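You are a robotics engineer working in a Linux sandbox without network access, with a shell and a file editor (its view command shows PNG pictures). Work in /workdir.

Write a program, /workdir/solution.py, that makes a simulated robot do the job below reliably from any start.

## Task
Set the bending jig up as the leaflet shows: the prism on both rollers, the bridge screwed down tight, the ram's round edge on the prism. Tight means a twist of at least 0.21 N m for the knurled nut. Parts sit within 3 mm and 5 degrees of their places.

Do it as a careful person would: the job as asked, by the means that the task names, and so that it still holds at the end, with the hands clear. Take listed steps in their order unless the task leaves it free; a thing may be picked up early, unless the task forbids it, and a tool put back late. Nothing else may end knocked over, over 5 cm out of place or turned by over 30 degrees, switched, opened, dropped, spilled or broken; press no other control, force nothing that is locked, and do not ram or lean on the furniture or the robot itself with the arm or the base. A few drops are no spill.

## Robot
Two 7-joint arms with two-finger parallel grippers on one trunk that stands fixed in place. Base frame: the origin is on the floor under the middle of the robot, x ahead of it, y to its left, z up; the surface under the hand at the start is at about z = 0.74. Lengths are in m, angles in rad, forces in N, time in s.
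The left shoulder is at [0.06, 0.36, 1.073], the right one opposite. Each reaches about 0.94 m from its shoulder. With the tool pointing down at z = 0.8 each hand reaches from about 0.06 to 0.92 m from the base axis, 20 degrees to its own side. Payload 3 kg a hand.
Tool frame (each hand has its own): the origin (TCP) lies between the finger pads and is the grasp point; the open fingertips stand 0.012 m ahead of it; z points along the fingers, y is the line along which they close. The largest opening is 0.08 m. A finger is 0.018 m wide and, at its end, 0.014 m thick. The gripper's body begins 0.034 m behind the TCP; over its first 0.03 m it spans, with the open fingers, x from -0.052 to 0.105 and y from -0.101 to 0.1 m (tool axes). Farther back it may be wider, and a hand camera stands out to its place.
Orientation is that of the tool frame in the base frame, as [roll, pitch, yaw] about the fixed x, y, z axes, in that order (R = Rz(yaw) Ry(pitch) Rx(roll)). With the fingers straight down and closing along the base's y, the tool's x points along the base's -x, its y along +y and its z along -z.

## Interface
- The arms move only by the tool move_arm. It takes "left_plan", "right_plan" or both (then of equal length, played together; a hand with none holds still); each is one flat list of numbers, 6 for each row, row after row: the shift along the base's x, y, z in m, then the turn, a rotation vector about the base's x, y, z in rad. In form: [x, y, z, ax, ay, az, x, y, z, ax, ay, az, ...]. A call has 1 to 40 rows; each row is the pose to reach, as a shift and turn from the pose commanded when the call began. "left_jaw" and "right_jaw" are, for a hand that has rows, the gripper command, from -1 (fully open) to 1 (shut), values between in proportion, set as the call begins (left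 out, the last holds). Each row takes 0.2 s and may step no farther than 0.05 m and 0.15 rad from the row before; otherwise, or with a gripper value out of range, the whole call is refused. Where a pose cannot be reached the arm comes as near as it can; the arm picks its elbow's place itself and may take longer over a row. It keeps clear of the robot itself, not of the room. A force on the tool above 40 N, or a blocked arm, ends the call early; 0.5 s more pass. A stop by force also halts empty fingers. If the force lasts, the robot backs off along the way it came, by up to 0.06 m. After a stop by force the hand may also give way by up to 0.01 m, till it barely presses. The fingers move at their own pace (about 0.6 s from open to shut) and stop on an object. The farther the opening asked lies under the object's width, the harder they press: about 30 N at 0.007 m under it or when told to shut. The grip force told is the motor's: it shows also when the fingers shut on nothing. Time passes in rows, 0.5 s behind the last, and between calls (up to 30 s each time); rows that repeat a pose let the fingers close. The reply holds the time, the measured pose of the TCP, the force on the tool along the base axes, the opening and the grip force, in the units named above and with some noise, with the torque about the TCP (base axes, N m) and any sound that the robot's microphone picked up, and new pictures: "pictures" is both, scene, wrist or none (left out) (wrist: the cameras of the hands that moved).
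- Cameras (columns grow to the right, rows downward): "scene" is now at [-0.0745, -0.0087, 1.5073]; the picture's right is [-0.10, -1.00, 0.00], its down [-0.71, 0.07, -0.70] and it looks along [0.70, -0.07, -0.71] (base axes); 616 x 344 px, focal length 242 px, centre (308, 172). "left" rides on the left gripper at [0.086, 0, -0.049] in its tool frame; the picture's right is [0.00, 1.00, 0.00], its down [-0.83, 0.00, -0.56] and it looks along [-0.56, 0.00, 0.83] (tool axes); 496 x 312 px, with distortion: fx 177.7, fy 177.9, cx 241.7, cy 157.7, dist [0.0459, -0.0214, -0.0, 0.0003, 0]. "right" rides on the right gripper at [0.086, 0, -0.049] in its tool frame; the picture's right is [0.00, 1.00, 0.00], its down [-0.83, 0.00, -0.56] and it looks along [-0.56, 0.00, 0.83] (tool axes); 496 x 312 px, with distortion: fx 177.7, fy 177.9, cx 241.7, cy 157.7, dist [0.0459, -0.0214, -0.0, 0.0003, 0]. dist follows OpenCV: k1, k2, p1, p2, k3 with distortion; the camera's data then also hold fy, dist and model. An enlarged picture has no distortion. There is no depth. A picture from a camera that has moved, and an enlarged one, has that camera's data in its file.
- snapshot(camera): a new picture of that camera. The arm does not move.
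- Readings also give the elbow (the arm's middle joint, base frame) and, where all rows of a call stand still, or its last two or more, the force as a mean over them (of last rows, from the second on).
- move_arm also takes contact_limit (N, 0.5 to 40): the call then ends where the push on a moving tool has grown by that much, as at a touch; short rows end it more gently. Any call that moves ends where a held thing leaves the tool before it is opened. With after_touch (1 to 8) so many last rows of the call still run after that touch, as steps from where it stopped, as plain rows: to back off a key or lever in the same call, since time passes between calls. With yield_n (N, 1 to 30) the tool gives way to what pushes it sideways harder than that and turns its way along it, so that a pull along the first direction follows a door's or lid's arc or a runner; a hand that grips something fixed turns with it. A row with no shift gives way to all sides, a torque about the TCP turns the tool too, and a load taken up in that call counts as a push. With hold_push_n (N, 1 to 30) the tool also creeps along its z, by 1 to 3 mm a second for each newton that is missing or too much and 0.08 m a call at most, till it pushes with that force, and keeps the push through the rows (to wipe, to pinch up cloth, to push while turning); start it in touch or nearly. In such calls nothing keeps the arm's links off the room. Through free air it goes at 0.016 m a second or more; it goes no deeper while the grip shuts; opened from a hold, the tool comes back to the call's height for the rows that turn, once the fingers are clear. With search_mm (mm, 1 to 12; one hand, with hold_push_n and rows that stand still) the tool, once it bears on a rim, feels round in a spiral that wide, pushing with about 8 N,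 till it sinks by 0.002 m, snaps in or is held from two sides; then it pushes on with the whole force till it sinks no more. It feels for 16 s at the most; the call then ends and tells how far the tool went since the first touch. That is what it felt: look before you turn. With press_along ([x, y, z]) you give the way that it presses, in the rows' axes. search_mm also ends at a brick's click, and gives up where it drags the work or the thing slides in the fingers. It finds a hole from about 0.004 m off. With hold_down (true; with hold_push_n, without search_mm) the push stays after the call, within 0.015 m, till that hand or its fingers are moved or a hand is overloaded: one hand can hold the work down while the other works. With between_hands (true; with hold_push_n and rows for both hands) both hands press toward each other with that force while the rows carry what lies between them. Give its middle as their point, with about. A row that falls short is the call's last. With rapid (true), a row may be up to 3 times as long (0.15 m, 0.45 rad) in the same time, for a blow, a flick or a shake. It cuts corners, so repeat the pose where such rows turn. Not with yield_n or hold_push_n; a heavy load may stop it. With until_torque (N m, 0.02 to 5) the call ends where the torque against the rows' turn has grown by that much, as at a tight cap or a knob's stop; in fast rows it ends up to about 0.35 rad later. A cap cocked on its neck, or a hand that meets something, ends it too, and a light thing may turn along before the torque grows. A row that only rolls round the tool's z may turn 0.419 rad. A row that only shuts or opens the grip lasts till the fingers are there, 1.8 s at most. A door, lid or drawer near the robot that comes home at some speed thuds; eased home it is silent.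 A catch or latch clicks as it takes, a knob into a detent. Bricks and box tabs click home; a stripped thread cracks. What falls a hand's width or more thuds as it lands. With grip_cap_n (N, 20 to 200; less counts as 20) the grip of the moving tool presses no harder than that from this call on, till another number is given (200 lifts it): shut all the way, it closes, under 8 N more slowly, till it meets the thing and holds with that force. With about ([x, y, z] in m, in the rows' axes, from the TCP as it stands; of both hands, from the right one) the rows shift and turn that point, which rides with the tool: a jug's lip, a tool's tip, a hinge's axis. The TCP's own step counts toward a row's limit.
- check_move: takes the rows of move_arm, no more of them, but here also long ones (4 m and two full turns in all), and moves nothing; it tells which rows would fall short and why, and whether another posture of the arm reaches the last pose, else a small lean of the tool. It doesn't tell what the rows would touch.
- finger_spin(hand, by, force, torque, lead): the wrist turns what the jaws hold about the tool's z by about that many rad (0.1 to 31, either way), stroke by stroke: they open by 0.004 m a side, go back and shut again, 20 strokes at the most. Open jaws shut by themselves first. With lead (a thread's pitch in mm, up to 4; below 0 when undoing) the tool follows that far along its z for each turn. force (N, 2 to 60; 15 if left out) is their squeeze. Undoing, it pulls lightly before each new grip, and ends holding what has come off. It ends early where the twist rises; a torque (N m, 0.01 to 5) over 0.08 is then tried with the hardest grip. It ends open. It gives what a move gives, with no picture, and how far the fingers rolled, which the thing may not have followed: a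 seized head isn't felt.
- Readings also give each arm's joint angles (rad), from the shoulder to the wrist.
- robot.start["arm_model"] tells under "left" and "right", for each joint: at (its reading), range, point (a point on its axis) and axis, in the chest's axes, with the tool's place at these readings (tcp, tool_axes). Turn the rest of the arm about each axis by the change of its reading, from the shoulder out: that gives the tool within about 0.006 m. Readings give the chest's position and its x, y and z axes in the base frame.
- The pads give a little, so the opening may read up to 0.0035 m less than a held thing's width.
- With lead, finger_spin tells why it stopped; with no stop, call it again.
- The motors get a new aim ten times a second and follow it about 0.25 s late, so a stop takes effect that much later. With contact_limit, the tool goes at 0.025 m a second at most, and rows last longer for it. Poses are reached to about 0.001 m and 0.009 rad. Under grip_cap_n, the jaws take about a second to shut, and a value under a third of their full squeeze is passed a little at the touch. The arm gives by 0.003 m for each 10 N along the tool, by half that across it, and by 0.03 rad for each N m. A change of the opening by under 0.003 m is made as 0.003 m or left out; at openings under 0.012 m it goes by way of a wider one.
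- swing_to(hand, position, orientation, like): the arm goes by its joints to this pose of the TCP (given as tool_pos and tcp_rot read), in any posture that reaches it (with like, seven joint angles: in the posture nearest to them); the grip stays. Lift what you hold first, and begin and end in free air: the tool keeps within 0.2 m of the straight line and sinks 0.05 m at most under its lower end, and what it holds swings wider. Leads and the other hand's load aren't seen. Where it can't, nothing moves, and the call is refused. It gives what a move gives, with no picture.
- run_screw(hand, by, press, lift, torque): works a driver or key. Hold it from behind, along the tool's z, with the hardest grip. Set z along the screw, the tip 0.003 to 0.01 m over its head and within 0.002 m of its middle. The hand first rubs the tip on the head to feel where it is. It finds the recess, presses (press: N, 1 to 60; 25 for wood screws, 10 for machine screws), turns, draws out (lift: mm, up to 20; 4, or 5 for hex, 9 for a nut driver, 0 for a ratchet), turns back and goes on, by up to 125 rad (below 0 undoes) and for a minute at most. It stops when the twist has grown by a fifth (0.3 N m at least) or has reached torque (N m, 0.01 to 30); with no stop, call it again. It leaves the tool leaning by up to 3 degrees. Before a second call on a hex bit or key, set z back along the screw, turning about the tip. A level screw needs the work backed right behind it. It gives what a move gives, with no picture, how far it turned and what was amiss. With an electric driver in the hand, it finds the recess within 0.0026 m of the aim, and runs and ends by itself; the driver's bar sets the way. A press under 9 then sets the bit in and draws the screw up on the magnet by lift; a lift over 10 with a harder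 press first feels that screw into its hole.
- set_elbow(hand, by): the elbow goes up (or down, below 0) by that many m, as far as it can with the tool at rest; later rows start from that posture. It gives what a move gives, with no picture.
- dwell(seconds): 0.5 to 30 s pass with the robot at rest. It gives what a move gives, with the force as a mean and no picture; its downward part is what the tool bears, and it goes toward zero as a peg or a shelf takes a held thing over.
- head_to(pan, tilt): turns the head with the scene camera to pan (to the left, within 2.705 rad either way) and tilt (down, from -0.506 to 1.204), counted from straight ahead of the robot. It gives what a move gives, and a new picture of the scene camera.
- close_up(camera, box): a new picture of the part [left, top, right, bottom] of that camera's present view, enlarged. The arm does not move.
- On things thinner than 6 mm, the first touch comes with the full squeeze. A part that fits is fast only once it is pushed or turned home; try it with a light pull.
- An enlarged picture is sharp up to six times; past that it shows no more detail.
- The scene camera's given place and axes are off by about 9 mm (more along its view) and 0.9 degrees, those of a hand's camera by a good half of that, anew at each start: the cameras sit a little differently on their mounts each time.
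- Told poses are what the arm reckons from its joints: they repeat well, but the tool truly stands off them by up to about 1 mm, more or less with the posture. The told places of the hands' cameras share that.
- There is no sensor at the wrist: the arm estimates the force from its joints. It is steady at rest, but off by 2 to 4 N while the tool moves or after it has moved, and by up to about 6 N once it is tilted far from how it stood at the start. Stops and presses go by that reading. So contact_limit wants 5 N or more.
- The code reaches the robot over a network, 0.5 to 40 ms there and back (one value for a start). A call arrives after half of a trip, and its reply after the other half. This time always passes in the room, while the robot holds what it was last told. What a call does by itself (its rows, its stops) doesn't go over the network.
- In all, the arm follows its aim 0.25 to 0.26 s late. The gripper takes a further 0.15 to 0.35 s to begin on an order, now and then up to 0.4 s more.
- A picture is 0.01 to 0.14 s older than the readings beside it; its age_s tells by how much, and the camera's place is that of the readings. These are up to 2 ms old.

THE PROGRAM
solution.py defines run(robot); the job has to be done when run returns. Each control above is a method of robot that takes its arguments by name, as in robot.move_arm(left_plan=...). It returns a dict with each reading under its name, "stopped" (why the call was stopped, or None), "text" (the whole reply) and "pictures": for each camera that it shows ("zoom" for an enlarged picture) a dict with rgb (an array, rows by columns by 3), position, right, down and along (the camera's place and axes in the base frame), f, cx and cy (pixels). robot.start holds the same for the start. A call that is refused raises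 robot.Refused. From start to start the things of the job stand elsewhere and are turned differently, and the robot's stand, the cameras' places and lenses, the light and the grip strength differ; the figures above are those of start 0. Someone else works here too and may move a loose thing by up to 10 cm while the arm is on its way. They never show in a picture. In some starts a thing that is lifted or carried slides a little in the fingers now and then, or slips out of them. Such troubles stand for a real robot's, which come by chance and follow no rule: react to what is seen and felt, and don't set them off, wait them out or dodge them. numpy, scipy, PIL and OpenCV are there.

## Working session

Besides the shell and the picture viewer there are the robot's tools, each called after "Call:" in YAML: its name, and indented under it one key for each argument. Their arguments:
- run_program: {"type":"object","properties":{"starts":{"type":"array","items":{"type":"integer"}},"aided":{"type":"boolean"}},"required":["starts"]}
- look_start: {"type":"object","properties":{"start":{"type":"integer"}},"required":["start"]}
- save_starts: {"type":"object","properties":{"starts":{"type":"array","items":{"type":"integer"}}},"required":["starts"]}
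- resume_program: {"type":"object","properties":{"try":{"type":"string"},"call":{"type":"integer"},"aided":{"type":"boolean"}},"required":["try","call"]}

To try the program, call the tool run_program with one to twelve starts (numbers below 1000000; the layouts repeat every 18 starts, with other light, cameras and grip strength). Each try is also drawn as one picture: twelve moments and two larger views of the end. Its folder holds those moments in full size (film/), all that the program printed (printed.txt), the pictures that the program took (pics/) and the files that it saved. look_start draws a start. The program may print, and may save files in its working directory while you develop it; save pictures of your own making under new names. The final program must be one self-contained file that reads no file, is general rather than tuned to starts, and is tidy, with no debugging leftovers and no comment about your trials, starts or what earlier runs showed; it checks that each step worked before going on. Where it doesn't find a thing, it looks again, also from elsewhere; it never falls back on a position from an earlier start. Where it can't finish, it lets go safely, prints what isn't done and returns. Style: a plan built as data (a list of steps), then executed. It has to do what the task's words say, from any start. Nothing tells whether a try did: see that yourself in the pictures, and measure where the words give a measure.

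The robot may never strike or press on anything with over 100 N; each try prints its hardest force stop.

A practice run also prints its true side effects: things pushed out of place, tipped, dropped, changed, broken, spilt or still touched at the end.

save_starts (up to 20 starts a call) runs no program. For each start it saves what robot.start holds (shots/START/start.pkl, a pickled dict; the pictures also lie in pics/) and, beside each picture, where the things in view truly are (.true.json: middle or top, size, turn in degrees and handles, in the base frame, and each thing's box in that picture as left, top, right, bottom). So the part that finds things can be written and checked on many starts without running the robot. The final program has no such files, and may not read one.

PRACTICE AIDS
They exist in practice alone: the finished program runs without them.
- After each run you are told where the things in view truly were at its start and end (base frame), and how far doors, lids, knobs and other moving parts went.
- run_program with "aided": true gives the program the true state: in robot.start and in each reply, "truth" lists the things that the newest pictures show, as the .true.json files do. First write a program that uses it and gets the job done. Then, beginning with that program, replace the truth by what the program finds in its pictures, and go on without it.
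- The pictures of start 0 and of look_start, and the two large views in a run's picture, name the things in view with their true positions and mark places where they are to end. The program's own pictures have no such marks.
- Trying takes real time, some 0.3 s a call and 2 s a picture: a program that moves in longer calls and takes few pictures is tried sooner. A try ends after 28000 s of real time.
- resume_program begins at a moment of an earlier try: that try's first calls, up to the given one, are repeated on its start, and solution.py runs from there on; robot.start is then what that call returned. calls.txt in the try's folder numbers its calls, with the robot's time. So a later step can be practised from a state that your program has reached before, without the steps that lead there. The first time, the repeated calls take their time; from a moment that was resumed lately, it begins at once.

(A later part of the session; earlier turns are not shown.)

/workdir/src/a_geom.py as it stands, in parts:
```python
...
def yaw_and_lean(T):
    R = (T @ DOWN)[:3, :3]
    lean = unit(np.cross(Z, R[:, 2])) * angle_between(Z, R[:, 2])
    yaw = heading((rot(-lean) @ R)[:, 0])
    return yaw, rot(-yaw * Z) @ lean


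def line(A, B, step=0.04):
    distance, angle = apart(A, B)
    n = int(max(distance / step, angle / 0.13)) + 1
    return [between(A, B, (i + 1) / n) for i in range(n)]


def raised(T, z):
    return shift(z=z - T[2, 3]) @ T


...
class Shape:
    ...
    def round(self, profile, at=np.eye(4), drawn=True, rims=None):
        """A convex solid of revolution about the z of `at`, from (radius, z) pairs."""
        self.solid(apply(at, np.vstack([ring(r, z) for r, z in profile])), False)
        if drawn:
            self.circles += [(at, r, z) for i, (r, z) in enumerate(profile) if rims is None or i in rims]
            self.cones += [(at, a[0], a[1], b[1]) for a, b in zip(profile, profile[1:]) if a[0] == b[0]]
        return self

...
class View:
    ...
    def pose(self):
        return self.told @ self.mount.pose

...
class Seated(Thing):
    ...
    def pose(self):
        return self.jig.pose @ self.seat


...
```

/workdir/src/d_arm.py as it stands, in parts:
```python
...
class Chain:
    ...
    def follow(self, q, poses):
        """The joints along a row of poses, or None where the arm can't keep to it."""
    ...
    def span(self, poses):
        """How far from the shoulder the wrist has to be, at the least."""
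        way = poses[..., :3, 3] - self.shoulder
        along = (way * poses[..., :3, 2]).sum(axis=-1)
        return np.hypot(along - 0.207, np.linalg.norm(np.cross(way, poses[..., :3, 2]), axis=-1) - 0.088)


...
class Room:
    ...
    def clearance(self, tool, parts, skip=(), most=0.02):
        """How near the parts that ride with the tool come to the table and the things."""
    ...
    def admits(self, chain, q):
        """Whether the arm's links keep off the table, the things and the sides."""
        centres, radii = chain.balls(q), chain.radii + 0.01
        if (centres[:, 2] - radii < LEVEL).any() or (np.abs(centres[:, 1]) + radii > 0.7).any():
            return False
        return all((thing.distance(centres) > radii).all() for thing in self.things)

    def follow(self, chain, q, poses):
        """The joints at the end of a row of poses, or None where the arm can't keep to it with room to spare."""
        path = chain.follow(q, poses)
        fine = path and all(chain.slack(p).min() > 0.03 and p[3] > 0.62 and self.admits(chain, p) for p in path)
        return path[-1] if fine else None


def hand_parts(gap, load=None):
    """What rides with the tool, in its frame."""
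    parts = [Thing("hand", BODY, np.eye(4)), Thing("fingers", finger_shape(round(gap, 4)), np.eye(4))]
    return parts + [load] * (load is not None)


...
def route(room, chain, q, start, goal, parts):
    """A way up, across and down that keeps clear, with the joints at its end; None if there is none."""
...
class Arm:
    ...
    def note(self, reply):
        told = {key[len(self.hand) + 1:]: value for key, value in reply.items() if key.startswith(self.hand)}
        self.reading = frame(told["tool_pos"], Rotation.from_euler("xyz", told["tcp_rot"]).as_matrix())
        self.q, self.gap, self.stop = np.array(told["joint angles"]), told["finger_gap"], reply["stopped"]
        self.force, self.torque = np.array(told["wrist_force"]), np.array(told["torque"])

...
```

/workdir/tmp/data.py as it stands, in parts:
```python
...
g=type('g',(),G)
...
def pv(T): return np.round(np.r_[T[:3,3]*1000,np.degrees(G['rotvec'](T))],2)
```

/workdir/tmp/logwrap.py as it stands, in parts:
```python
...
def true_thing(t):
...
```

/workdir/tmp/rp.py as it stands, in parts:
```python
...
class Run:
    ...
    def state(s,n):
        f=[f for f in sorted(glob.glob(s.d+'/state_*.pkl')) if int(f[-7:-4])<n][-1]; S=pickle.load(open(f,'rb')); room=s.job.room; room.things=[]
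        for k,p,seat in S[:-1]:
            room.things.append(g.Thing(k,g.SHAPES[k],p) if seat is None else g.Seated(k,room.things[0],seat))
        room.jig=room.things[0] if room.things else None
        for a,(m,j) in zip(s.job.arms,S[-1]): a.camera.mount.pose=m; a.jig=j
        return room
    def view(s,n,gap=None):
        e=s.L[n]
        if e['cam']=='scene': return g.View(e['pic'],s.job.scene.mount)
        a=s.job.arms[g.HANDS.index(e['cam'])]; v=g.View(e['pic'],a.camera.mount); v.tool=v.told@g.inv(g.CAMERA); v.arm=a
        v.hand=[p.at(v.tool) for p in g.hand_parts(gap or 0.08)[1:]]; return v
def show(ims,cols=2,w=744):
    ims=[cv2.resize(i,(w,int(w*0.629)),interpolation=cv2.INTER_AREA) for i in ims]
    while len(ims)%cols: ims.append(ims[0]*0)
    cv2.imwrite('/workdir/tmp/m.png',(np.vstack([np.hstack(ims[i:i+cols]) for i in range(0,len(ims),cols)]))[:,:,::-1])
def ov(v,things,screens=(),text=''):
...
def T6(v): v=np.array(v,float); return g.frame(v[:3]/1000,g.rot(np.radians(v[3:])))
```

```bash
cd /workdir && sed -n 1,125p runs/019_start5/printed.txt | cut -c1-175
```

```text
   0    0 ===== find the things
   3    6 survey 
      jig [793.4, -11.0, 810.0] yaw 89 tilt 0 err [35.4, -1.0, 0.0] tilt 0
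      leaflet [1089.3, -25.6, 872.5] yaw 87 tilt 0  
   9   18 calibrate [0.73 0.68 0.55] mount [1.3, -0.9, -9.4, 0.1, -0.1, 0.1] jig jig [760.3, -10.7, 810.0] yaw -89 tilt 0 err [2.3, -0.7, 0.0] tilt 0 
  16   41 calibrate [0.76 0.76 0.81] mount [-3.4, 0.3, 8.6, 0.2, -0.2, -0.0] jig jig [757.4, -10.5, 810.0] yaw -90 tilt 0 err [-0.6, -0.5, 0.0] tilt 0 
  18   53 calibrate [0.69] mount [0.3, 2.4, 1.8, -0.6, 0.1, -0.0] jig jig [757.4, -10.5, 810.0] yaw -90 tilt 0 err [-0.6, -0.5, 0.0] tilt 0 
  19   53 survey 
      leaflet [1061.4, -30.3, 872.5] yaw 92 tilt 0 
      board [825.2, 193.6, 750.0] yaw -96 tilt 0 
      holder [794.3, -302.9, 754.0] yaw 89 tilt 0 
      prism [623.2, -275.9, 760.0] yaw 93 tilt 0 err [0.2, 0.1, 0.0] tilt 0
      bridge [886.7, -122.5, 749.0] yaw 6 tilt 0 err [8.7, -3.5, 0.0] tilt 0
      ram [594.7, -119.7, 749.7] yaw -37 tilt 84 err [4.7, 1.3, -0.3] tilt 84
      nut [621.7, 190.0, 747.5] yaw 0 tilt 0 err [15.7, 6.0, 0.5] tilt 0
      nut [664.4, 13.8, 747.5] yaw 0 tilt 0 err [10.4, 1.8, 0.5] tilt 0
      roller [794.0, 228.7, 760.7] yaw 83 tilt 0 err [20.0, 4.7, -0.3] tilt 90
      roller [842.8, 30.2, 745.0] yaw 0 tilt 0 err [73.8, -132.8, -16.0] tilt 90 
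  19   53 ===== bring the parts within reach
  19   53 choose_grip left [793.3, 228.8, 769.2] yaw -7 lean 5 > [756.6, -59.0, 788.1] yaw 0 lean 11 op 30 {} 
  19   53 choose_grip NONE 
  19   53 study > 
  22   70  measure True [0.71] roller [953.6, 80.7, 744.1] yaw 8 tilt 7 err [184.6, -82.3, -16.9] tilt 90 
bring the parts within reach: the roller isn't where it was
  24   73 recover > 
  27   81  survey 
      board [825.9, 193.8, 750.0] yaw -96 tilt 0 
      holder [793.2, -302.4, 754.0] yaw 89 tilt 0 
      prism [622.9, -275.7, 760.0] yaw 93 tilt 0 err [-0.1, 0.3, 0.0] tilt 0
      bridge [886.7, -122.5, 749.0] yaw 6 tilt 0 err [8.7, -3.5, 0.0] tilt 0
      ram [594.7, -119.8, 749.7] yaw -37 tilt 84 err [4.7, 1.2, -0.3] tilt 84
      nut [621.8, 190.0, 747.5] yaw 0 tilt 0 err [15.8, 6.0, 0.5] tilt 0
      nut [664.8, 14.0, 747.5] yaw 0 tilt 0 err [10.8, 2.0, 0.5] tilt 0
      roller [785.7, 166.1, 760.7] yaw 82 tilt 0 err [16.7, 3.1, -0.3] tilt 90
      roller [794.0, 228.9, 760.7] yaw 83 tilt 0 err [20.0, 4.9, -0.3] tilt 90 
  27   81 recover done 
  27   81 ===== bring the parts within reach
  27   81 choose_grip left [784.9, 166.2, 769.2] yaw -8 lean 5 > [760.6, -59.3, 788.1] yaw 2 lean 11 op 30 {} 
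  27   81 choose_grip left [793.2, 229.0, 769.2] yaw -7 lean 5 > [760.6, -59.3, 788.1] yaw 2 lean 11 op 30 {} 
  27   81 choose_grip left [785.7, 166.1, 769.2] yaw -8 lean 0 > [759.3, 39.3, 788.3] yaw 1 lean 0 op 30 {} 
  27   81 choose_grip left [794.0, 228.9, 769.2] yaw -7 lean 0 > [759.3, 39.3, 788.3] yaw 1 lean 0 op 30 {} 
  27   81 choose_grip right [624.7, -306.7, 768.0] yaw 93 lean 0 > [761.0, -41.7, 812.5] yaw 91 lean 0 op 60 {} 
  27   81 choose_grip NONE 
  27   81 study > 
  30   93  measure True [0.85] bridge [876.9, -119.6, 748.8] yaw 8 tilt 0 err [-1.1, -0.6, -0.2] tilt 0 
  33   96  measure True [0.85, 0.88] bridge [877.0, -119.6, 748.6] yaw 8 tilt 0 err [-1.0, -0.6, -0.4] tilt 0 
  33   96 study done 
  33   96 choose_grip NONE 
  33   96 choose_grip NONE 
  33   96 choose_slide right [885.9, -152.2, 773.9] yaw 15 lean 20 by [-0.026 -0.097  0.   ] 
  36   99  measure True [0.78, 0.86, 0.85] bridge [877.0, -119.6, 748.6] yaw 8 tilt 0 err [-1.0, -0.6, -0.4] tilt 0 
  36   99 hover True 
  36   99 slide > 
   [38 t=106] STOP stopped in row 20 (right hand): the force on the tool changed by as much as was asked; the commanded pose now lies on the row's line, as far along as 
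  38  106  move False {'contact_limit': 8.0} rows 20 at [886.3, -152.1, 772.4] yaw 15 lean 20 short 6.6 mm 0.00 F [ 0.2 -0.5 -1.2] T [0.12 0.03 0.33] q [ 0.16  1.36  0.18  0.7
  39  111  move True {'hold_push_n': 12, 'press_along': [0, 0, -1]} rows 21 at [861.8, -249.1, 772.3] yaw 15 lean 21 short 1.8 mm 0.01 F [ 1.4  1.8 11.5] T [-0.05  0.14  0.09]
  40  113  move False {} rows 7 at [861.2, -249.0, 832.7] yaw 15 lean 20 short 9.6 mm 0.00 F [ 1.   0.3 -1.2] T [0.04 0.2  0.19] q [-0.03  1.    0.22  1.28 -0.22  0.54 -0.03] 
  42  113  measure True [0.92] bridge [853.0, -216.1, 748.7] yaw 8 tilt 0 err [-1.0, -0.1, -0.3] tilt 0 
  42  113 slide done 
  42  113 choose_grip NONE 
  42  113 choose_grip right [851.4, -216.3, 759.6] yaw 98 lean 8 > [476.0, -338.5, 759.9] yaw -0 lean 8 op 52 {'rough': True} 
  45  116  measure True [0.9, 0.77] bridge [853.2, -216.1, 748.5] yaw 8 tilt 0 err [-0.8, -0.1, -0.5] tilt 0 
  45  116 hover True 
  48  122  measure True [0.85, 0.79, 0.72] bridge [853.3, -216.2, 748.6] yaw 8 tilt 1 err [-0.7, -0.2, -0.4] tilt 0 
  52  127  measure_load [0.9] [0.5, 1.7, 20.5, 123.3, -123.0, 8.7] err [0.2, -0.5, -0.2] tilt 2 
  52  127 take True gap 32.1 
  52  127 set_down > 
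   [54 t=134] STOP stopped in row 14 (right hand): the force on the tool changed by as much as was asked; the commanded pose now lies on the row's line, as far along as 
  54  134  move False {'contact_limit': 8.0} rows 14 at [477.8, -339.1, 761.2] yaw 0 lean 8 short 5.8 mm 0.00 F [ 0.9  0.1 -0.2] T [0.15 0.01 0.09] q [ 0.07  0.38 -0.06  2.58 
  57  139 set_down done 
  57  139 choose_grip right [476.0, -340.0, 756.0] yaw -0 lean 0 > [757.4, -10.5, 860.3] yaw -0 lean 0 op 52 {} 
  57  139 choose_grip left [620.6, 190.3, 756.9] yaw -15 lean 10 > [804.3, -10.0, 887.4] yaw -30 lean 10 op 48 {} 
  57  139 choose_grip right [661.8, 14.8, 758.5] yaw -15 lean 20 > [802.7, -12.1, 889.0] yaw 30 lean 20 op 48 {} 
  57  139 choose_grip left [621.8, 190.0, 755.0] yaw -15 lean 0 > [709.4, -10.5, 885.5] yaw -30 lean 0 op 48 {} 
  57  139 choose_grip left [661.8, 14.8, 758.5] yaw -15 lean 20 > [706.7, -8.9, 889.0] yaw -30 lean 20 op 48 {} 
  57  139 choose_grip right [612.2, -133.1, 755.3] yaw 143 lean 1 > [757.4, -14.0, 889.1] yaw -90 lean 85 op 64 {} 
  57  139 ===== lay the right roller in its saddle
  57  139 choose_grip left [793.2, 229.0, 769.2] yaw -7 lean 5 > [756.6, -59.0, 788.1] yaw 0 lean 11 op 30 {} 
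  61  151  measure True [0.91] roller [772.4, 225.7, 759.0] yaw 87 tilt 1 err [-1.6, 1.7, -2.0] tilt 90 
  61  151 hover False 
  61  151 choose_grip left [784.9, 166.2, 769.2] yaw -8 lean 5 > [760.6, -59.3, 788.1] yaw 2 lean 11 op 30 {} 
  64  153  measure True [0.92] roller [768.4, 164.9, 758.9] yaw 87 tilt 3 err [-0.6, 1.9, -2.1] tilt 90 
  64  153 hover False 
  64  153 choose_grip NONE 
  64  153 choose_grip NONE 
  64  153 choose_slide NONE 
  64  153 choose_grip NONE 
  64  153 choose_slide NONE 
lay the right roller in its saddle: the roller can't be taken where it lies
  64  153 recover > 
  68  168  survey 
      board [826.1, 193.8, 750.0] yaw -96 tilt 0 
      holder [793.0, -302.5, 754.0] yaw 89 tilt 0 
      prism [623.2, -275.7, 760.0] yaw 93 tilt 0 err [0.2, 0.3, 0.0] tilt 0
      bridge [475.3, -336.6, 749.0] yaw -91 tilt 0 err [-2.7, 3.4, 0.0] tilt 0
      ram [594.8, -119.9, 749.7] yaw -37 tilt 84 err [4.8, 1.1, -0.3] tilt 84
      nut [621.8, 189.9, 747.5] yaw 0 tilt 0 err [15.8, 5.9, 0.5] tilt 0
      nut [664.8, 13.9, 747.5] yaw 0 tilt 0 err [10.8, 1.9, 0.5] tilt 0
      roller [795.3, 228.6, 760.7] yaw 83 tilt 0 err [21.3, 4.6, -0.3] tilt 90
      roller [844.9, 54.7, 745.0] yaw -0 tilt 0 err [75.9, -108.3, -16.0] tilt 90 
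  68  168 recover done 
  68  168 ===== lay the right roller in its saddle
  68  168 choose_grip left [794.5, 228.7, 769.2] yaw -7 lean 5 > [760.6, -59.3, 788.1] yaw 2 lean 11 op 30 {} 
  71  180  measure True [0.93] roller [772.7, 226.0, 758.8] yaw 87 tilt 4 err [-1.3, 2.0, -2.2] tilt 90 
  71  180 hover False 
  71  180 choose_grip NONE 
  71  180 choose_grip NONE 
  71  180 choose_slide NONE 
  71  180 study > 
  74  186  measure True [0.9] roller [769.2, 163.3, 757.2] yaw 86 tilt 5 err [0.2, 0.3, -3.8] tilt 90 
  77  189  measure True [0.76, 0.88] roller [767.0, 164.2, 761.6] yaw 87 tilt 4 err [-2.0, 1.2, 0.6] tilt 90 
  77  189 study done 
  77  189 choose_grip left [766.3, 163.1, 772.0] yaw -3 lean 7 > [760.4, -58.9, 790.1] yaw 2 lean 11 op 30 {} 
  80  192  measure True [0.57, 0.91, 0.87] roller [769.1, 164.8, 757.0] yaw 87 tilt 5 err [0.1, 1.8, -4.0] tilt 90 
  80  192 hover False 
  80  192 choose_grip NONE 
  80  192 choose_grip NONE 
  80  192 choose_slide NONE 
  80  192 choose_grip NONE 
  80  192 choose_slide NONE 
lay the right roller in its saddle: the roller can't be taken where it lies
  80  192 recover > 
  84  208  survey 
      board [826.2, 193.5, 750.0] yaw -96 tilt 0 
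      holder [793.6, -302.7, 754.0] yaw 89 tilt 0 
```

View /workdir/runs/019_start5/film.png

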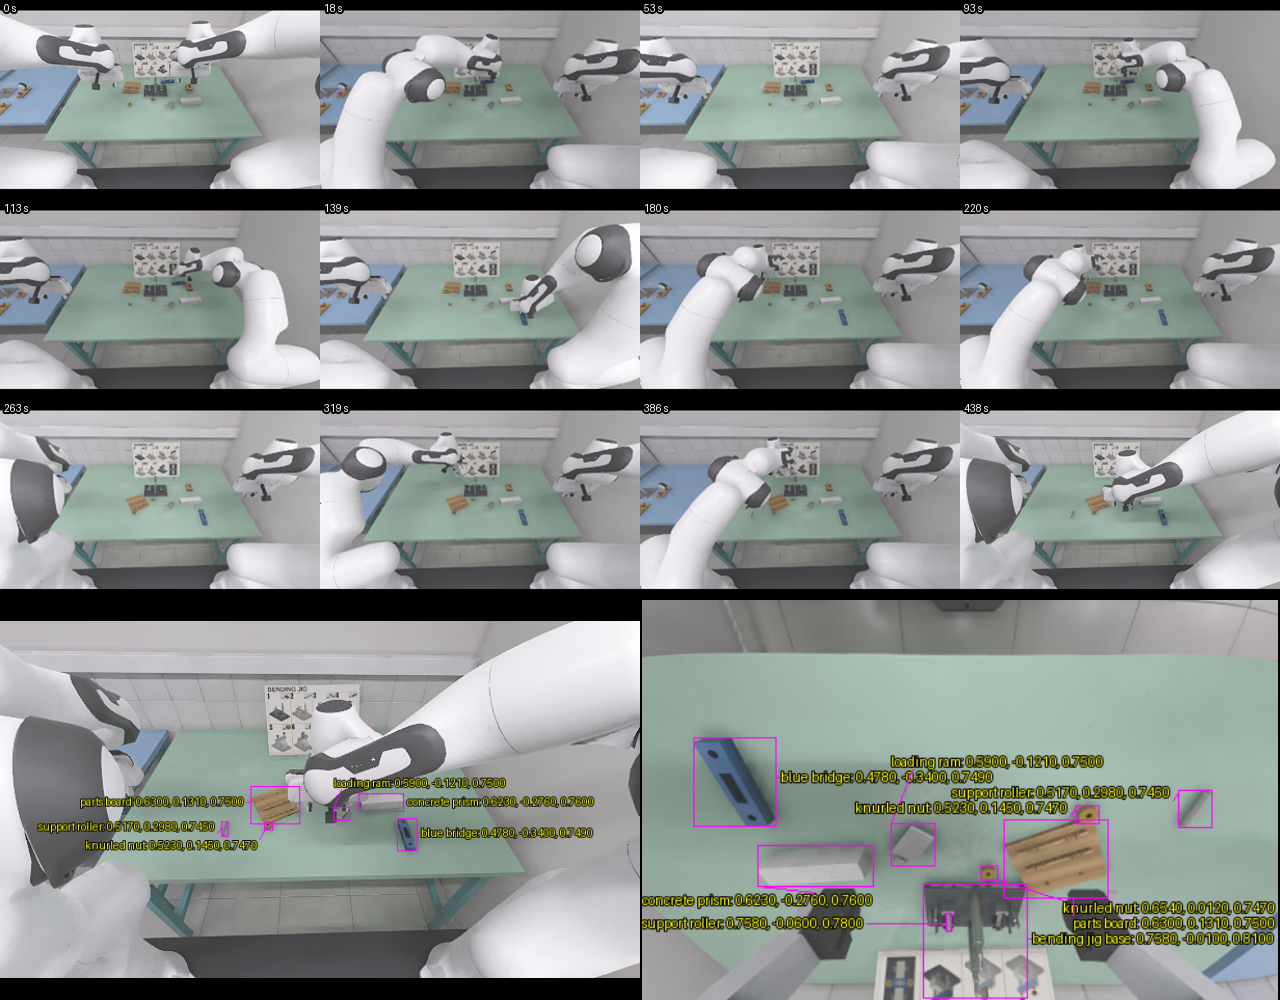

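```bash
cd /workdir && cat tmp/rp.py tmp/pv.py tmp/data.py tmp/ed.py; sed -n 1,60p runs/019_start15/printed.txt | cut -c1-150 | grep -v choose_grip; grep -n "STOP\|choose_stance" runs/019_start15/printed.txt | tail -4 | cut -c1-100; ls runs/019_start15
```

```text
# helpers to rebuild views/state from a traced run
from data import *
class Run:
    def __init__(s,name):
        s.d=glob.glob('/workdir/runs/'+name+'*')[0]; s.L={e['n']:e for e in rd(s.d+'/pics.pkl')}; s.start=pickle.load(open(s.d+'/start.pkl','rb'))
        R=type('R',(),dict(start=s.start)); s.job=g.Job(R)
    def state(s,n):
        f=[f for f in sorted(glob.glob(s.d+'/state_*.pkl')) if int(f[-7:-4])<n][-1]; S=pickle.load(open(f,'rb')); room=s.job.room; room.things=[]
        for k,p,seat in S[:-1]:
            room.things.append(g.Thing(k,g.SHAPES[k],p) if seat is None else g.Seated(k,room.things[0],seat))
        room.jig=room.things[0] if room.things else None
        for a,(m,j) in zip(s.job.arms,S[-1]): a.camera.mount.pose=m; a.jig=j
        return room
    def view(s,n,gap=None):
        e=s.L[n]
        if e['cam']=='scene': return g.View(e['pic'],s.job.scene.mount)
        a=s.job.arms[g.HANDS.index(e['cam'])]; v=g.View(e['pic'],a.camera.mount); v.tool=v.told@g.inv(g.CAMERA); v.arm=a
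        v.hand=[p.at(v.tool) for p in g.hand_parts(gap or 0.08)[1:]]; return v
def show(ims,cols=2,w=744):
    ims=[cv2.resize(i,(w,int(w*0.629)),interpolation=cv2.INTER_AREA) for i in ims]
    while len(ims)%cols: ims.append(ims[0]*0)
    cv2.imwrite('/workdir/tmp/m.png',(np.vstack([np.hstack(ims[i:i+cols]) for i in range(0,len(ims),cols)]))[:,:,::-1])
def ov(v,things,screens=(),text=''):
    im=cv2.resize(v.rgb,None,fx=2,fy=2,interpolation=cv2.INTER_CUBIC)
    for t in things:
        e=g.Edges(v,t,0.001,list(screens)+v.hand,spacing=5)
        if not len(e.points): continue
        w=max(1.2,0.0005/e.scale); wh,wt=e.nearest(e.offsets(),w); ok=(wt>0)&(np.abs(wh)<w)
        for p,o in zip(e.pixels,ok):
            q=(p+.5)*2-.5; cv2.circle(im,(int(q[0]*16),int(q[1]*16)),24,(0,255,0) if o else (255,0,0),-1,cv2.LINE_AA,4)
    cv2.putText(im,str(text),(5,25),0,0.8,(255,255,0),2); return im
def T6(v): v=np.array(v,float); return g.frame(v[:3]/1000,g.rot(np.radians(v[3:])))
# pv.py RUN n1 n2 ... : montage of program pictures by call number
from data import *
d=glob.glob('/workdir/runs/'+sys.argv[1]+'*')[0]; L={e['n']:e for e in rd(d+'/pics.pkl')}
ims=[]
for n in map(int,sys.argv[2:]):
    n=max(k for k in L if k<=n); im=np.ascontiguousarray(L[n]['pic']['rgb']); im=cv2.resize(im,(744,468),interpolation=cv2.INTER_AREA if im.shape[1]>744 else cv2.INTER_CUBIC)
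    cv2.putText(im,'%d %s %s'%(n,L[n]['cam'],L[n]['tag']),(5,20),0,0.6,(255,0,0),2); ims.append(im)
if len(ims)%2 and len(ims)>1: ims.append(ims[0]*0)
cv2.imwrite('/workdir/tmp/m.png',(np.vstack([np.hstack(ims[i:i+2]) for i in range(0,len(ims),2)]))[:,:,::-1])
import pickle,sys,glob,os
sys.path.insert(0,'/workdir'); sys.path.insert(0,'/workdir/tmp')
import numpy as np, cv2
from dev import *
def rd(f):
    out=[]
    with open(f,'rb') as h:
        while True:
            try: out.append(pickle.load(h))
            except EOFError: return out
G=load(*sorted(glob.glob('/workdir/src/[a-y]_*.py')),'/workdir/tmp/logwrap.py')
g=type('g',(),G)
RUNS=sorted(glob.glob('/workdir/runs/01[56]_start*'))
SURVEYS=sorted(glob.glob('/workdir/runs/014_start*'))
def get(d):
    st=pickle.load(open(d+'/start.pkl','rb')); L=rd(d+'/pics.pkl')
    things=[G['true_thing'](t) for t in st['truth']]
    return st,L,things
def pv(T): return np.round(np.r_[T[:3,3]*1000,np.degrees(G['rotvec'](T))],2)
def sub(f,a,b,n=1):
    s=open(f).read(); assert s.count(a)>=1,(f,a); open(f,'w').write(s.replace(a,b) if n==0 else s.replace(a,b,n))
A,B,C,D,E,F,G=['/workdir/src/'+x for x in('a_geom.py','b_models.py','c_find.py','d_arm.py','e_choose.py','f_look.py','g_job.py')]
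   0    0 ===== find the things
   3    6 survey 
      jig [729.2, -22.2, 810.0] yaw 89 tilt 0 err [21.2, -12.2, 0.0] tilt 0
      leaflet [1010.8, 61.6, 872.5] yaw 84 tilt 0  
   9   18 calibrate [0.69 0.74 0.73] mount [2.2, 2.7, -1.0, -0.2, 0.1, 0.0] jig jig [708.5, -10.9, 810.0] yaw -90 tilt 0 err [0.5, -0.9, 0.0] tilt 0 
  16   40 calibrate [0.74 0.71 0.82] mount [0.9, -1.1, 1.5, -0.3, -0.2, -0.1] jig jig [707.6, -9.5, 810.0] yaw -90 tilt 0 err [-0.4, 0.5, 0.0] tilt 0 
  18   51 calibrate [0.85] mount [-2.2, 2.3, 1.0, -0.6, -0.5, -0.1] jig jig [707.6, -9.5, 810.0] yaw -90 tilt 0 err [-0.4, 0.5, 0.0] tilt 0 
  19   51 survey 
      leaflet [986.3, 76.9, 872.5] yaw 84 tilt 0 
      board [760.3, 243.8, 750.0] yaw -76 tilt 0 
      holder [741.0, -300.3, 754.0] yaw 90 tilt 0 
      prism [541.3, -240.3, 760.0] yaw 92 tilt 0 err [-1.7, 0.7, 0.0] tilt 0
      bridge [572.1, -55.8, 749.0] yaw 16 tilt 0 err [0.1, 1.2, 0.0] tilt 0
      ram [740.2, -390.6, 749.7] yaw -14 tilt 84 err [-3.8, 0.4, -0.3] tilt 84
      nut [508.9, 165.7, 747.5] yaw 0 tilt 0 err [1.9, 2.7, 0.5] tilt 0
      nut [810.7, -45.4, 747.5] yaw 0 tilt 0 err [-0.3, 0.6, 0.5] tilt 0
      roller [719.2, 265.9, 760.7] yaw 104 tilt 0 err [2.2, 1.9, -0.3] tilt 90
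      roller [733.1, 205.0, 760.7] yaw 105 tilt 0 err [1.1, -0.0, -0.3] tilt 90 
  19   51 ===== bring the parts within reach
  19   51 study > 
  22   70  measure True [0.97] nut [810.2, -44.7, 747.3] yaw 0 tilt 0 err [-0.8, 1.3, 0.3] tilt 0 
  25   78  measure True [0.97, 0.95] nut [810.6, -44.8, 746.8] yaw 0 tilt 0 err [-0.4, 1.2, -0.2] tilt 0 
  25   78 study done 
  25   78 choose_slide right [816.9, -43.1, 769.7] yaw 15 lean 10 by [ 0.049 -0.184  0.   ] 
  28   86  measure True [0.96, 0.95, 0.98] nut [810.5, -45.0, 746.7] yaw 0 tilt 0 err [-0.5, 1.0, -0.3] tilt 0 
  28   86 hover True 
  28   86 slide > 
   [30 t=95] STOP stopped in row 20 (right hand): the force on the tool changed by as much as was asked; the commanded pose now lies on the row's line
  30   95  move False {'contact_limit': 8.0} rows 20 at [817.6, -42.6, 768.6] yaw 15 lean 10 short 7.0 mm 0.00 F [-1.4  0.7  1.1] T [-0.04  0.11 -0.15
  31  103  move True {'hold_push_n': 12, 'press_along': [0, 0, -1]} rows 38 at [868.1, -226.6, 768.5] yaw 15 lean 10 short 1.9 mm 0.00 F [ 0.1  0.6 11
  32  105  move False {} rows 7 at [867.8, -226.1, 830.3] yaw 15 lean 10 short 8.2 mm 0.00 F [ 0.5 -0.1  0.7] T [ 0.01  0.15 -0.25] q [ 0.    1.16  0.
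  34  105  measure True [0.99] nut [860.4, -228.5, 746.7] yaw 0 tilt 0 err [0.4, 0.5, -0.3] tilt 0 
  34  105 slide done 
  34  105 ===== lay the right roller in its saddle
  38  118  measure True [0.92] roller [718.3, 263.1, 760.6] yaw 105 tilt 0 err [1.3, -0.9, -0.4] tilt 90 
  38  118 hover True 
  41  122  measure True [0.94, 0.97] roller [717.7, 263.2, 761.1] yaw 105 tilt 0 err [0.7, -0.8, 0.1] tilt 90 
  45  126  measure_load [0.99] [-0.5, -0.1, 12.7, -127.3, -127.2, -0.0] err [0.2, -0.4, -0.1] tilt 90 
  45  126 take True gap 8.8 
  48  130   measure_load [0.88] [-0.2, -0.1, 12.4, -127.3, -127.1, 0.2] err [0.2, -0.3, 0.3] tilt 90 
  48  130   measure_jig [0.88, 0.73] d [0.1, -1.1, 1.1, 0.1, -0.0, -0.0] err [-0.6, -1.0, 1.1] tilt 0 tool [708.0, -61.2, 812.7] yaw 0 lean 0 
  50  132   measure_load [0.93] [-0.2, -0.1, 12.4, -127.3, -127.1, 0.1] err [0.2, -1.0, 0.5] tilt 90 
  50  132   measure_jig [0.87, 0.7] d [-0.0, -0.8, 1.2, 0.1, -0.1, 0.0] err [-0.4, -0.8, 1.2] tilt 0 tool [708.0, -60.9, 801.0] yaw 0 lean 0 
158:   [213 t=381] STOP stopped in row 12 (left hand): the torque grew by the amount asked; the comm
160:   [219 t=397] STOP stopped in row 26 (left hand): the torque grew by the amount asked; the comm
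162:   [225 t=406] STOP stopped in row 2 (left hand): the torque grew by the amount asked; the comma
164:   [231 t=415] STOP stopped in row 4 (left hand): the torque grew by the amount asked; the comma
calls.txt
film
film.png
pics
pics.pkl
printed.txt
solution.py
start.pkl
state_000.pkl
state_019.pkl
state_034.pkl
state_058.pkl
state_083.pkl
state_107.pkl
state_152.pkl
state_175.pkl
state_237.pkl
```

```bash
cd /workdir && sed -n 128,160p runs/019_start12/printed.txt | cut -c1-170; sed -n 180,222p runs/019_start12/printed.txt | cut -c1-150
```

```text
 142  236 ===== set a nut on the far post
 142  236 choose_grip left [667.3, 407.8, 755.0] yaw 0 lean 0 > [755.9, 39.8, 886.2] yaw -30 lean 0 op 48 {} 
 146  245  measure True [0.99] nut [669.8, 407.7, 746.8] yaw 0 tilt 0 err [-1.2, 0.7, -0.2] tilt 0 
 146  245 hover True 
 149  253  measure True [0.99, 0.98] nut [669.5, 407.7, 747.2] yaw 0 tilt 0 err [-1.5, 0.7, 0.2] tilt 0 
   [152 t=257] STOP stopped in row 8 (left hand): the held thing left the tool; the commanded pose is now the measured one
 152  257  move False {} rows 8 at [669.1, 407.4, 822.9] yaw 0 lean 0 short 1.6 mm 0.01 F [ 0.7  0.1 -1.1] T [ 0.   -0.11 -0.11] q [ 0.18  0.57 -0.25  1.98  0.23  0.62 -0
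set a nut on the far post: the nut didn't come up (stopped in row 8 (left hand): the held thing left the tool; the commanded pose is now the measured one)
 152  257 recover > 
 156  266  survey 
      board [608.4, 243.8, 750.0] yaw -99 tilt 0 err [-0.6, -1.2, -0.0] tilt 0
      holder [744.2, -249.8, 754.0] yaw 90 tilt 0 
      ram [822.2, -344.8, 749.7] yaw 89 tilt 84 err [2.2, 2.2, -0.3] tilt 84
      nut [662.2, 313.9, 750.1] yaw 30 tilt 25 err [-3.8, -2.1, 1.1] tilt 10
      nut [654.2, 342.6, 752.5] yaw 30 tilt 50 err [-8.8, -5.4, 5.5] tilt 180 
 156  266 recover done 
 156  266 ===== set a nut on the far post
 156  266 choose_grip NONE 
 156  266 study > 
 159  275  measure True [0.98] nut [664.9, 317.2, 749.3] yaw 158 tilt 10 err [-1.1, 1.2, 0.3] tilt 10 
 162  281  measure True [0.94, 0.87] nut [665.3, 316.9, 748.8] yaw 157 tilt 10 err [-0.7, 0.9, -0.2] tilt 10 
 162  281 study done 
 162  281 choose_grip left [665.6, 318.9, 760.2] yaw -53 lean 10 > [755.6, 41.4, 889.5] yaw -30 lean 0 op 48 {} 
 165  288  measure True [1.0, 0.68, 1.0] nut [665.1, 317.0, 748.6] yaw 156 tilt 10 err [-0.9, 1.0, -0.4] tilt 10 
 165  288 hover True 
 168  297  measure True [0.63, 1.0, 1.0] nut [665.1, 317.0, 748.5] yaw 155 tilt 10 err [-0.9, 1.0, -0.5] tilt 10 
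 172  303  measure_load [0.97] [0.0, -0.1, 19.0, 173.9, -46.6, -0.5] err [-1.1, 0.7, -0.8] tilt 10 
 172  303 take True gap 26.5 
 175  306   measure_load [0.96] [0.1, -0.1, 19.0, 173.8, -46.6, -0.8] err [-0.6, 1.6, -0.4] tilt 0 
 175  306   measure_jig [0.92, 0.85] d [0.2, -0.5, 0.1, 0.0, -0.1, 0.0] err [-0.9, 1.0, 0.1] tilt 0 tool [755.5, 40.7, 916.1] yaw -30 lean 0 
 177  308   measure_load [0.94] [0.1, -0.1, 19.0, 173.8, -46.6, -0.7] err [-0.6, 0.8, -0.4] tilt 1 
 177  308   measure_jig [1.0, 0.86] d [0.2, -0.5, 0.1, 0.0, -0.0, -0.0] err [-0.9, 0.9, 0.1] tilt 0 tool [755.4, 41.9, 904.1] yaw -29 lean 1 
 178  309  aim [755.0, 41.3, 889.6] yaw -30 lean 1 
 252  436 inspect True 
 252  436 ===== set a nut on the near post
 252  436 choose_grip left [658.0, 344.8, 758.4] yaw 30 lean 30 > [657.7, 41.0, 885.3] yaw -30 lean 20 op 38 {} 
 255  441  measure True [0.78] nut [662.2, 349.3, 744.8] yaw -5 tilt 10 err [-0.8, 1.3, -2.2] tilt 180 
 255  441 hover False 
 255  441 choose_grip left [661.8, 349.1, 754.3] yaw 25 lean 0 > [660.7, 40.2, 887.4] yaw -30 lean 10 op 48 {} 
 258  447  measure True [0.83, 0.85] nut [662.8, 349.6, 741.0] yaw 18 tilt 0 err [-0.2, 1.6, -6.0] tilt 180 
 258  447 hover False 
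 258  447 choose_grip NONE 
 258  447 choose_grip NONE 
 258  447 choose_slide NONE 
set a nut on the near post: the nut can't be taken where it lies
 258  447 recover > 
 261  462  survey 
      board [608.4, 243.5, 750.0] yaw -99 tilt 0 err [-0.6, -1.5, -0.0] tilt 0
      holder [744.8, -249.8, 754.0] yaw 90 tilt 0 
      ram [821.9, -344.9, 749.7] yaw 89 tilt 84 err [1.9, 2.1, -0.3] tilt 84
      nut [653.0, 342.9, 752.4] yaw 15 tilt 51 err [-10.0, -5.1, 5.4] tilt 180 
 261  462 recover done 
 261  462 ===== set a nut on the near post
 261  462 choose_grip left [657.0, 344.0, 758.5] yaw 15 lean 26 > [657.8, 41.8, 885.0] yaw -30 lean 25 op 38 {} 
 264  470  measure True [0.78] nut [662.4, 350.1, 746.0] yaw -6 tilt 24 err [-0.6, 2.1, -1.0] tilt 180 
 264  470 hover False 
 264  470 choose_grip left [661.0, 349.4, 755.3] yaw 26 lean 4 > [661.9, 40.2, 887.1] yaw -15 lean 20 op 48 {} 
 267  476  measure True [0.83, 0.88] nut [662.8, 349.5, 741.2] yaw -4 tilt 1 err [-0.2, 1.5, -5.8] tilt 180 
 267  476 hover False 
 267  476 choose_grip NONE 
 267  476 choose_grip NONE 
 267  476 choose_slide NONE 
set a nut on the near post: the nut can't be taken where it lies
 267  476 recover > 
 270  490  survey 
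      board [608.3, 243.5, 750.0] yaw -99 tilt 0 err [-0.7, -1.5, -0.0] tilt 0
      holder [745.0, -249.8, 754.0] yaw 90 tilt 0 
      ram [821.7, -344.9, 749.7] yaw 88 tilt 84 err [1.7, 2.1, -0.3] tilt 84
      nut [653.8, 342.8, 750.0] yaw 15 tilt 24 err [-9.2, -5.2, 3.0] tilt 180 
 270  490 recover done 
 270  490 ===== set a nut on the near post
 270  490 choose_grip left [655.1, 343.1, 757.2] yaw 15 lean 4 > [658.1, 41.6, 885.2] yaw -30 lean 20 op 38 {} 
 273  500  measure True [0.86] nut [661.3, 348.9, 743.5] yaw 7 tilt 1 err [-1.7, 0.9, -3.5] tilt 180 
 273  500 hover False 
 273  500 choose_grip left [661.3, 349.1, 755.0] yaw 22 lean 1 > [659.6, 40.8, 889.5] yaw -30 lean 0 op 48 {} 
 276  506  measure True [0.84, 0.87] nut [661.6, 349.2, 743.0] yaw 2 tilt 1 err [-1.4, 1.2, -4.0] tilt 180 
```

```bash
cd /workdir/tmp && cat > t5.py <<'E'
from rp import *
r=Run('019_start15'); room=r.state(238); a=r.job.arms[0]
rep=r.L[237]['reply']; a.note(rep); a.aim=a.reading
print(a.q, pv(a.pose), g.yaw_and_lean(a.pose), a.gap)
parts=g.hand_parts(a.gap)
print('clear',room.clearance(a.pose,parts))
for z in (0.919,0.94,0.96,0.99,1.02,1.05):
    A=g.raised(a.pose,z); q=a.chain.follow(a.q,g.line(a.pose,A)); print(z,a.chain.span(A), None if q is None else (q[-1].round(2),room.admits(a.chain,q[-1])), room.clearance(A,parts))
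print(g.route(room,a.chain,a.q,a.pose,a.rest,parts) is None)
r=Run('019_start5'); room=r.state(20)
v=r.view(18); 
st=r.start; tr=[g.true_thing(t) for t in st['truth']]
r.job.scene.mount.pose=T6([0.3, 2.4, 1.8, -0.6, 0.1, -0.0])
v=r.view(18)
print([ (n,e['cam']) for n,e in r.L.items() if n<20])
show([ov(v,[room.jig]+tr)[100:500,300:1000], ov(r.view(5),[room.jig]), ov(r.view(7),[room.jig]), ov(r.view(9),[room.jig])])
E
OMP_NUM_THREADS=1 python3 t5.py
```

```text
Traceback (most recent call last):
  File "/workdir/tmp/t5.py", line 3, in <module>
    rep=r.L[237]['reply']; a.note(rep); a.aim=a.reading
                           ~~~~~~^^^^^
  File "/workdir/src/d_arm.py", line 207, in note
    self.reading = frame(told["tool_pos"], Rotation.from_euler("xyz", told["tcp_rot"]).as_matrix())
                         ~~~~^^^^^^^^^^^^
KeyError: 'tool_pos'
```

```bash
cd /workdir/tmp && tail -8 ../runs/019_start15/calls.txt | cut -c1-260; python3 - <<'E'
import re
s=open('t5.py').read()
s=s.replace("rep=r.L[237]['reply']; a.note(rep); a.aim=a.reading","a.q=np.array([0.471,0.976,0.038,0.845,-0.031,1.326,0.248]); a.reading=a.aim=a.chain.pose(a.q); a.gap=0.038")
open('t5.py','w').write(s)
E
OMP_NUM_THREADS=1 python3 t5.py
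```

```text
234 419.4 s move_arm
235 421.7 s move_arm
236 421.7 s snapshot
237 421.8 s close_up
238 425.6 s move_arm
239 426.4 s swing_to
240 427.1 s move_arm
241 427.8 s swing_to
[ 0.471  0.976  0.038  0.845 -0.031  1.326  0.248] [ 7.5475e+02 -1.0480e+01  9.5939e+02 -2.2590e+01 -1.7829e+02 -4.0000e-02] (np.float64(-0.2521084479462628), array([-0.00021657,  0.00502594,  0.        ])) 0.038
clear 0.02
0.919 0.7024240313013658 (array([ 0.47,  1.  ,  0.04,  0.9 , -0.03,  1.24,  0.25]), True) 0.02
0.94 0.7043354852205456 (array([ 0.47,  0.99,  0.04,  0.88, -0.03,  1.28,  0.25]), True) 0.02
0.96 0.7067314808546143 (array([ 0.47,  0.98,  0.04,  0.84, -0.03,  1.33,  0.25]), True) 0.02
0.99 0.7113654132306898 (array([ 0.47,  0.98,  0.04,  0.77, -0.03,  1.4 ,  0.25]), True) 0.02
1.02 0.7172252894734812 (array([ 0.48,  1.01,  0.04,  0.62, -0.03,  1.51,  0.25]), True) 0.02
1.05 0.7242813543016874 None 0.02
False
[(3, 'scene'), (5, 'left'), (7, 'left'), (9, 'left'), (12, 'right'), (14, 'right'), (16, 'right'), (18, 'scene'), (19, 'scene')]
```

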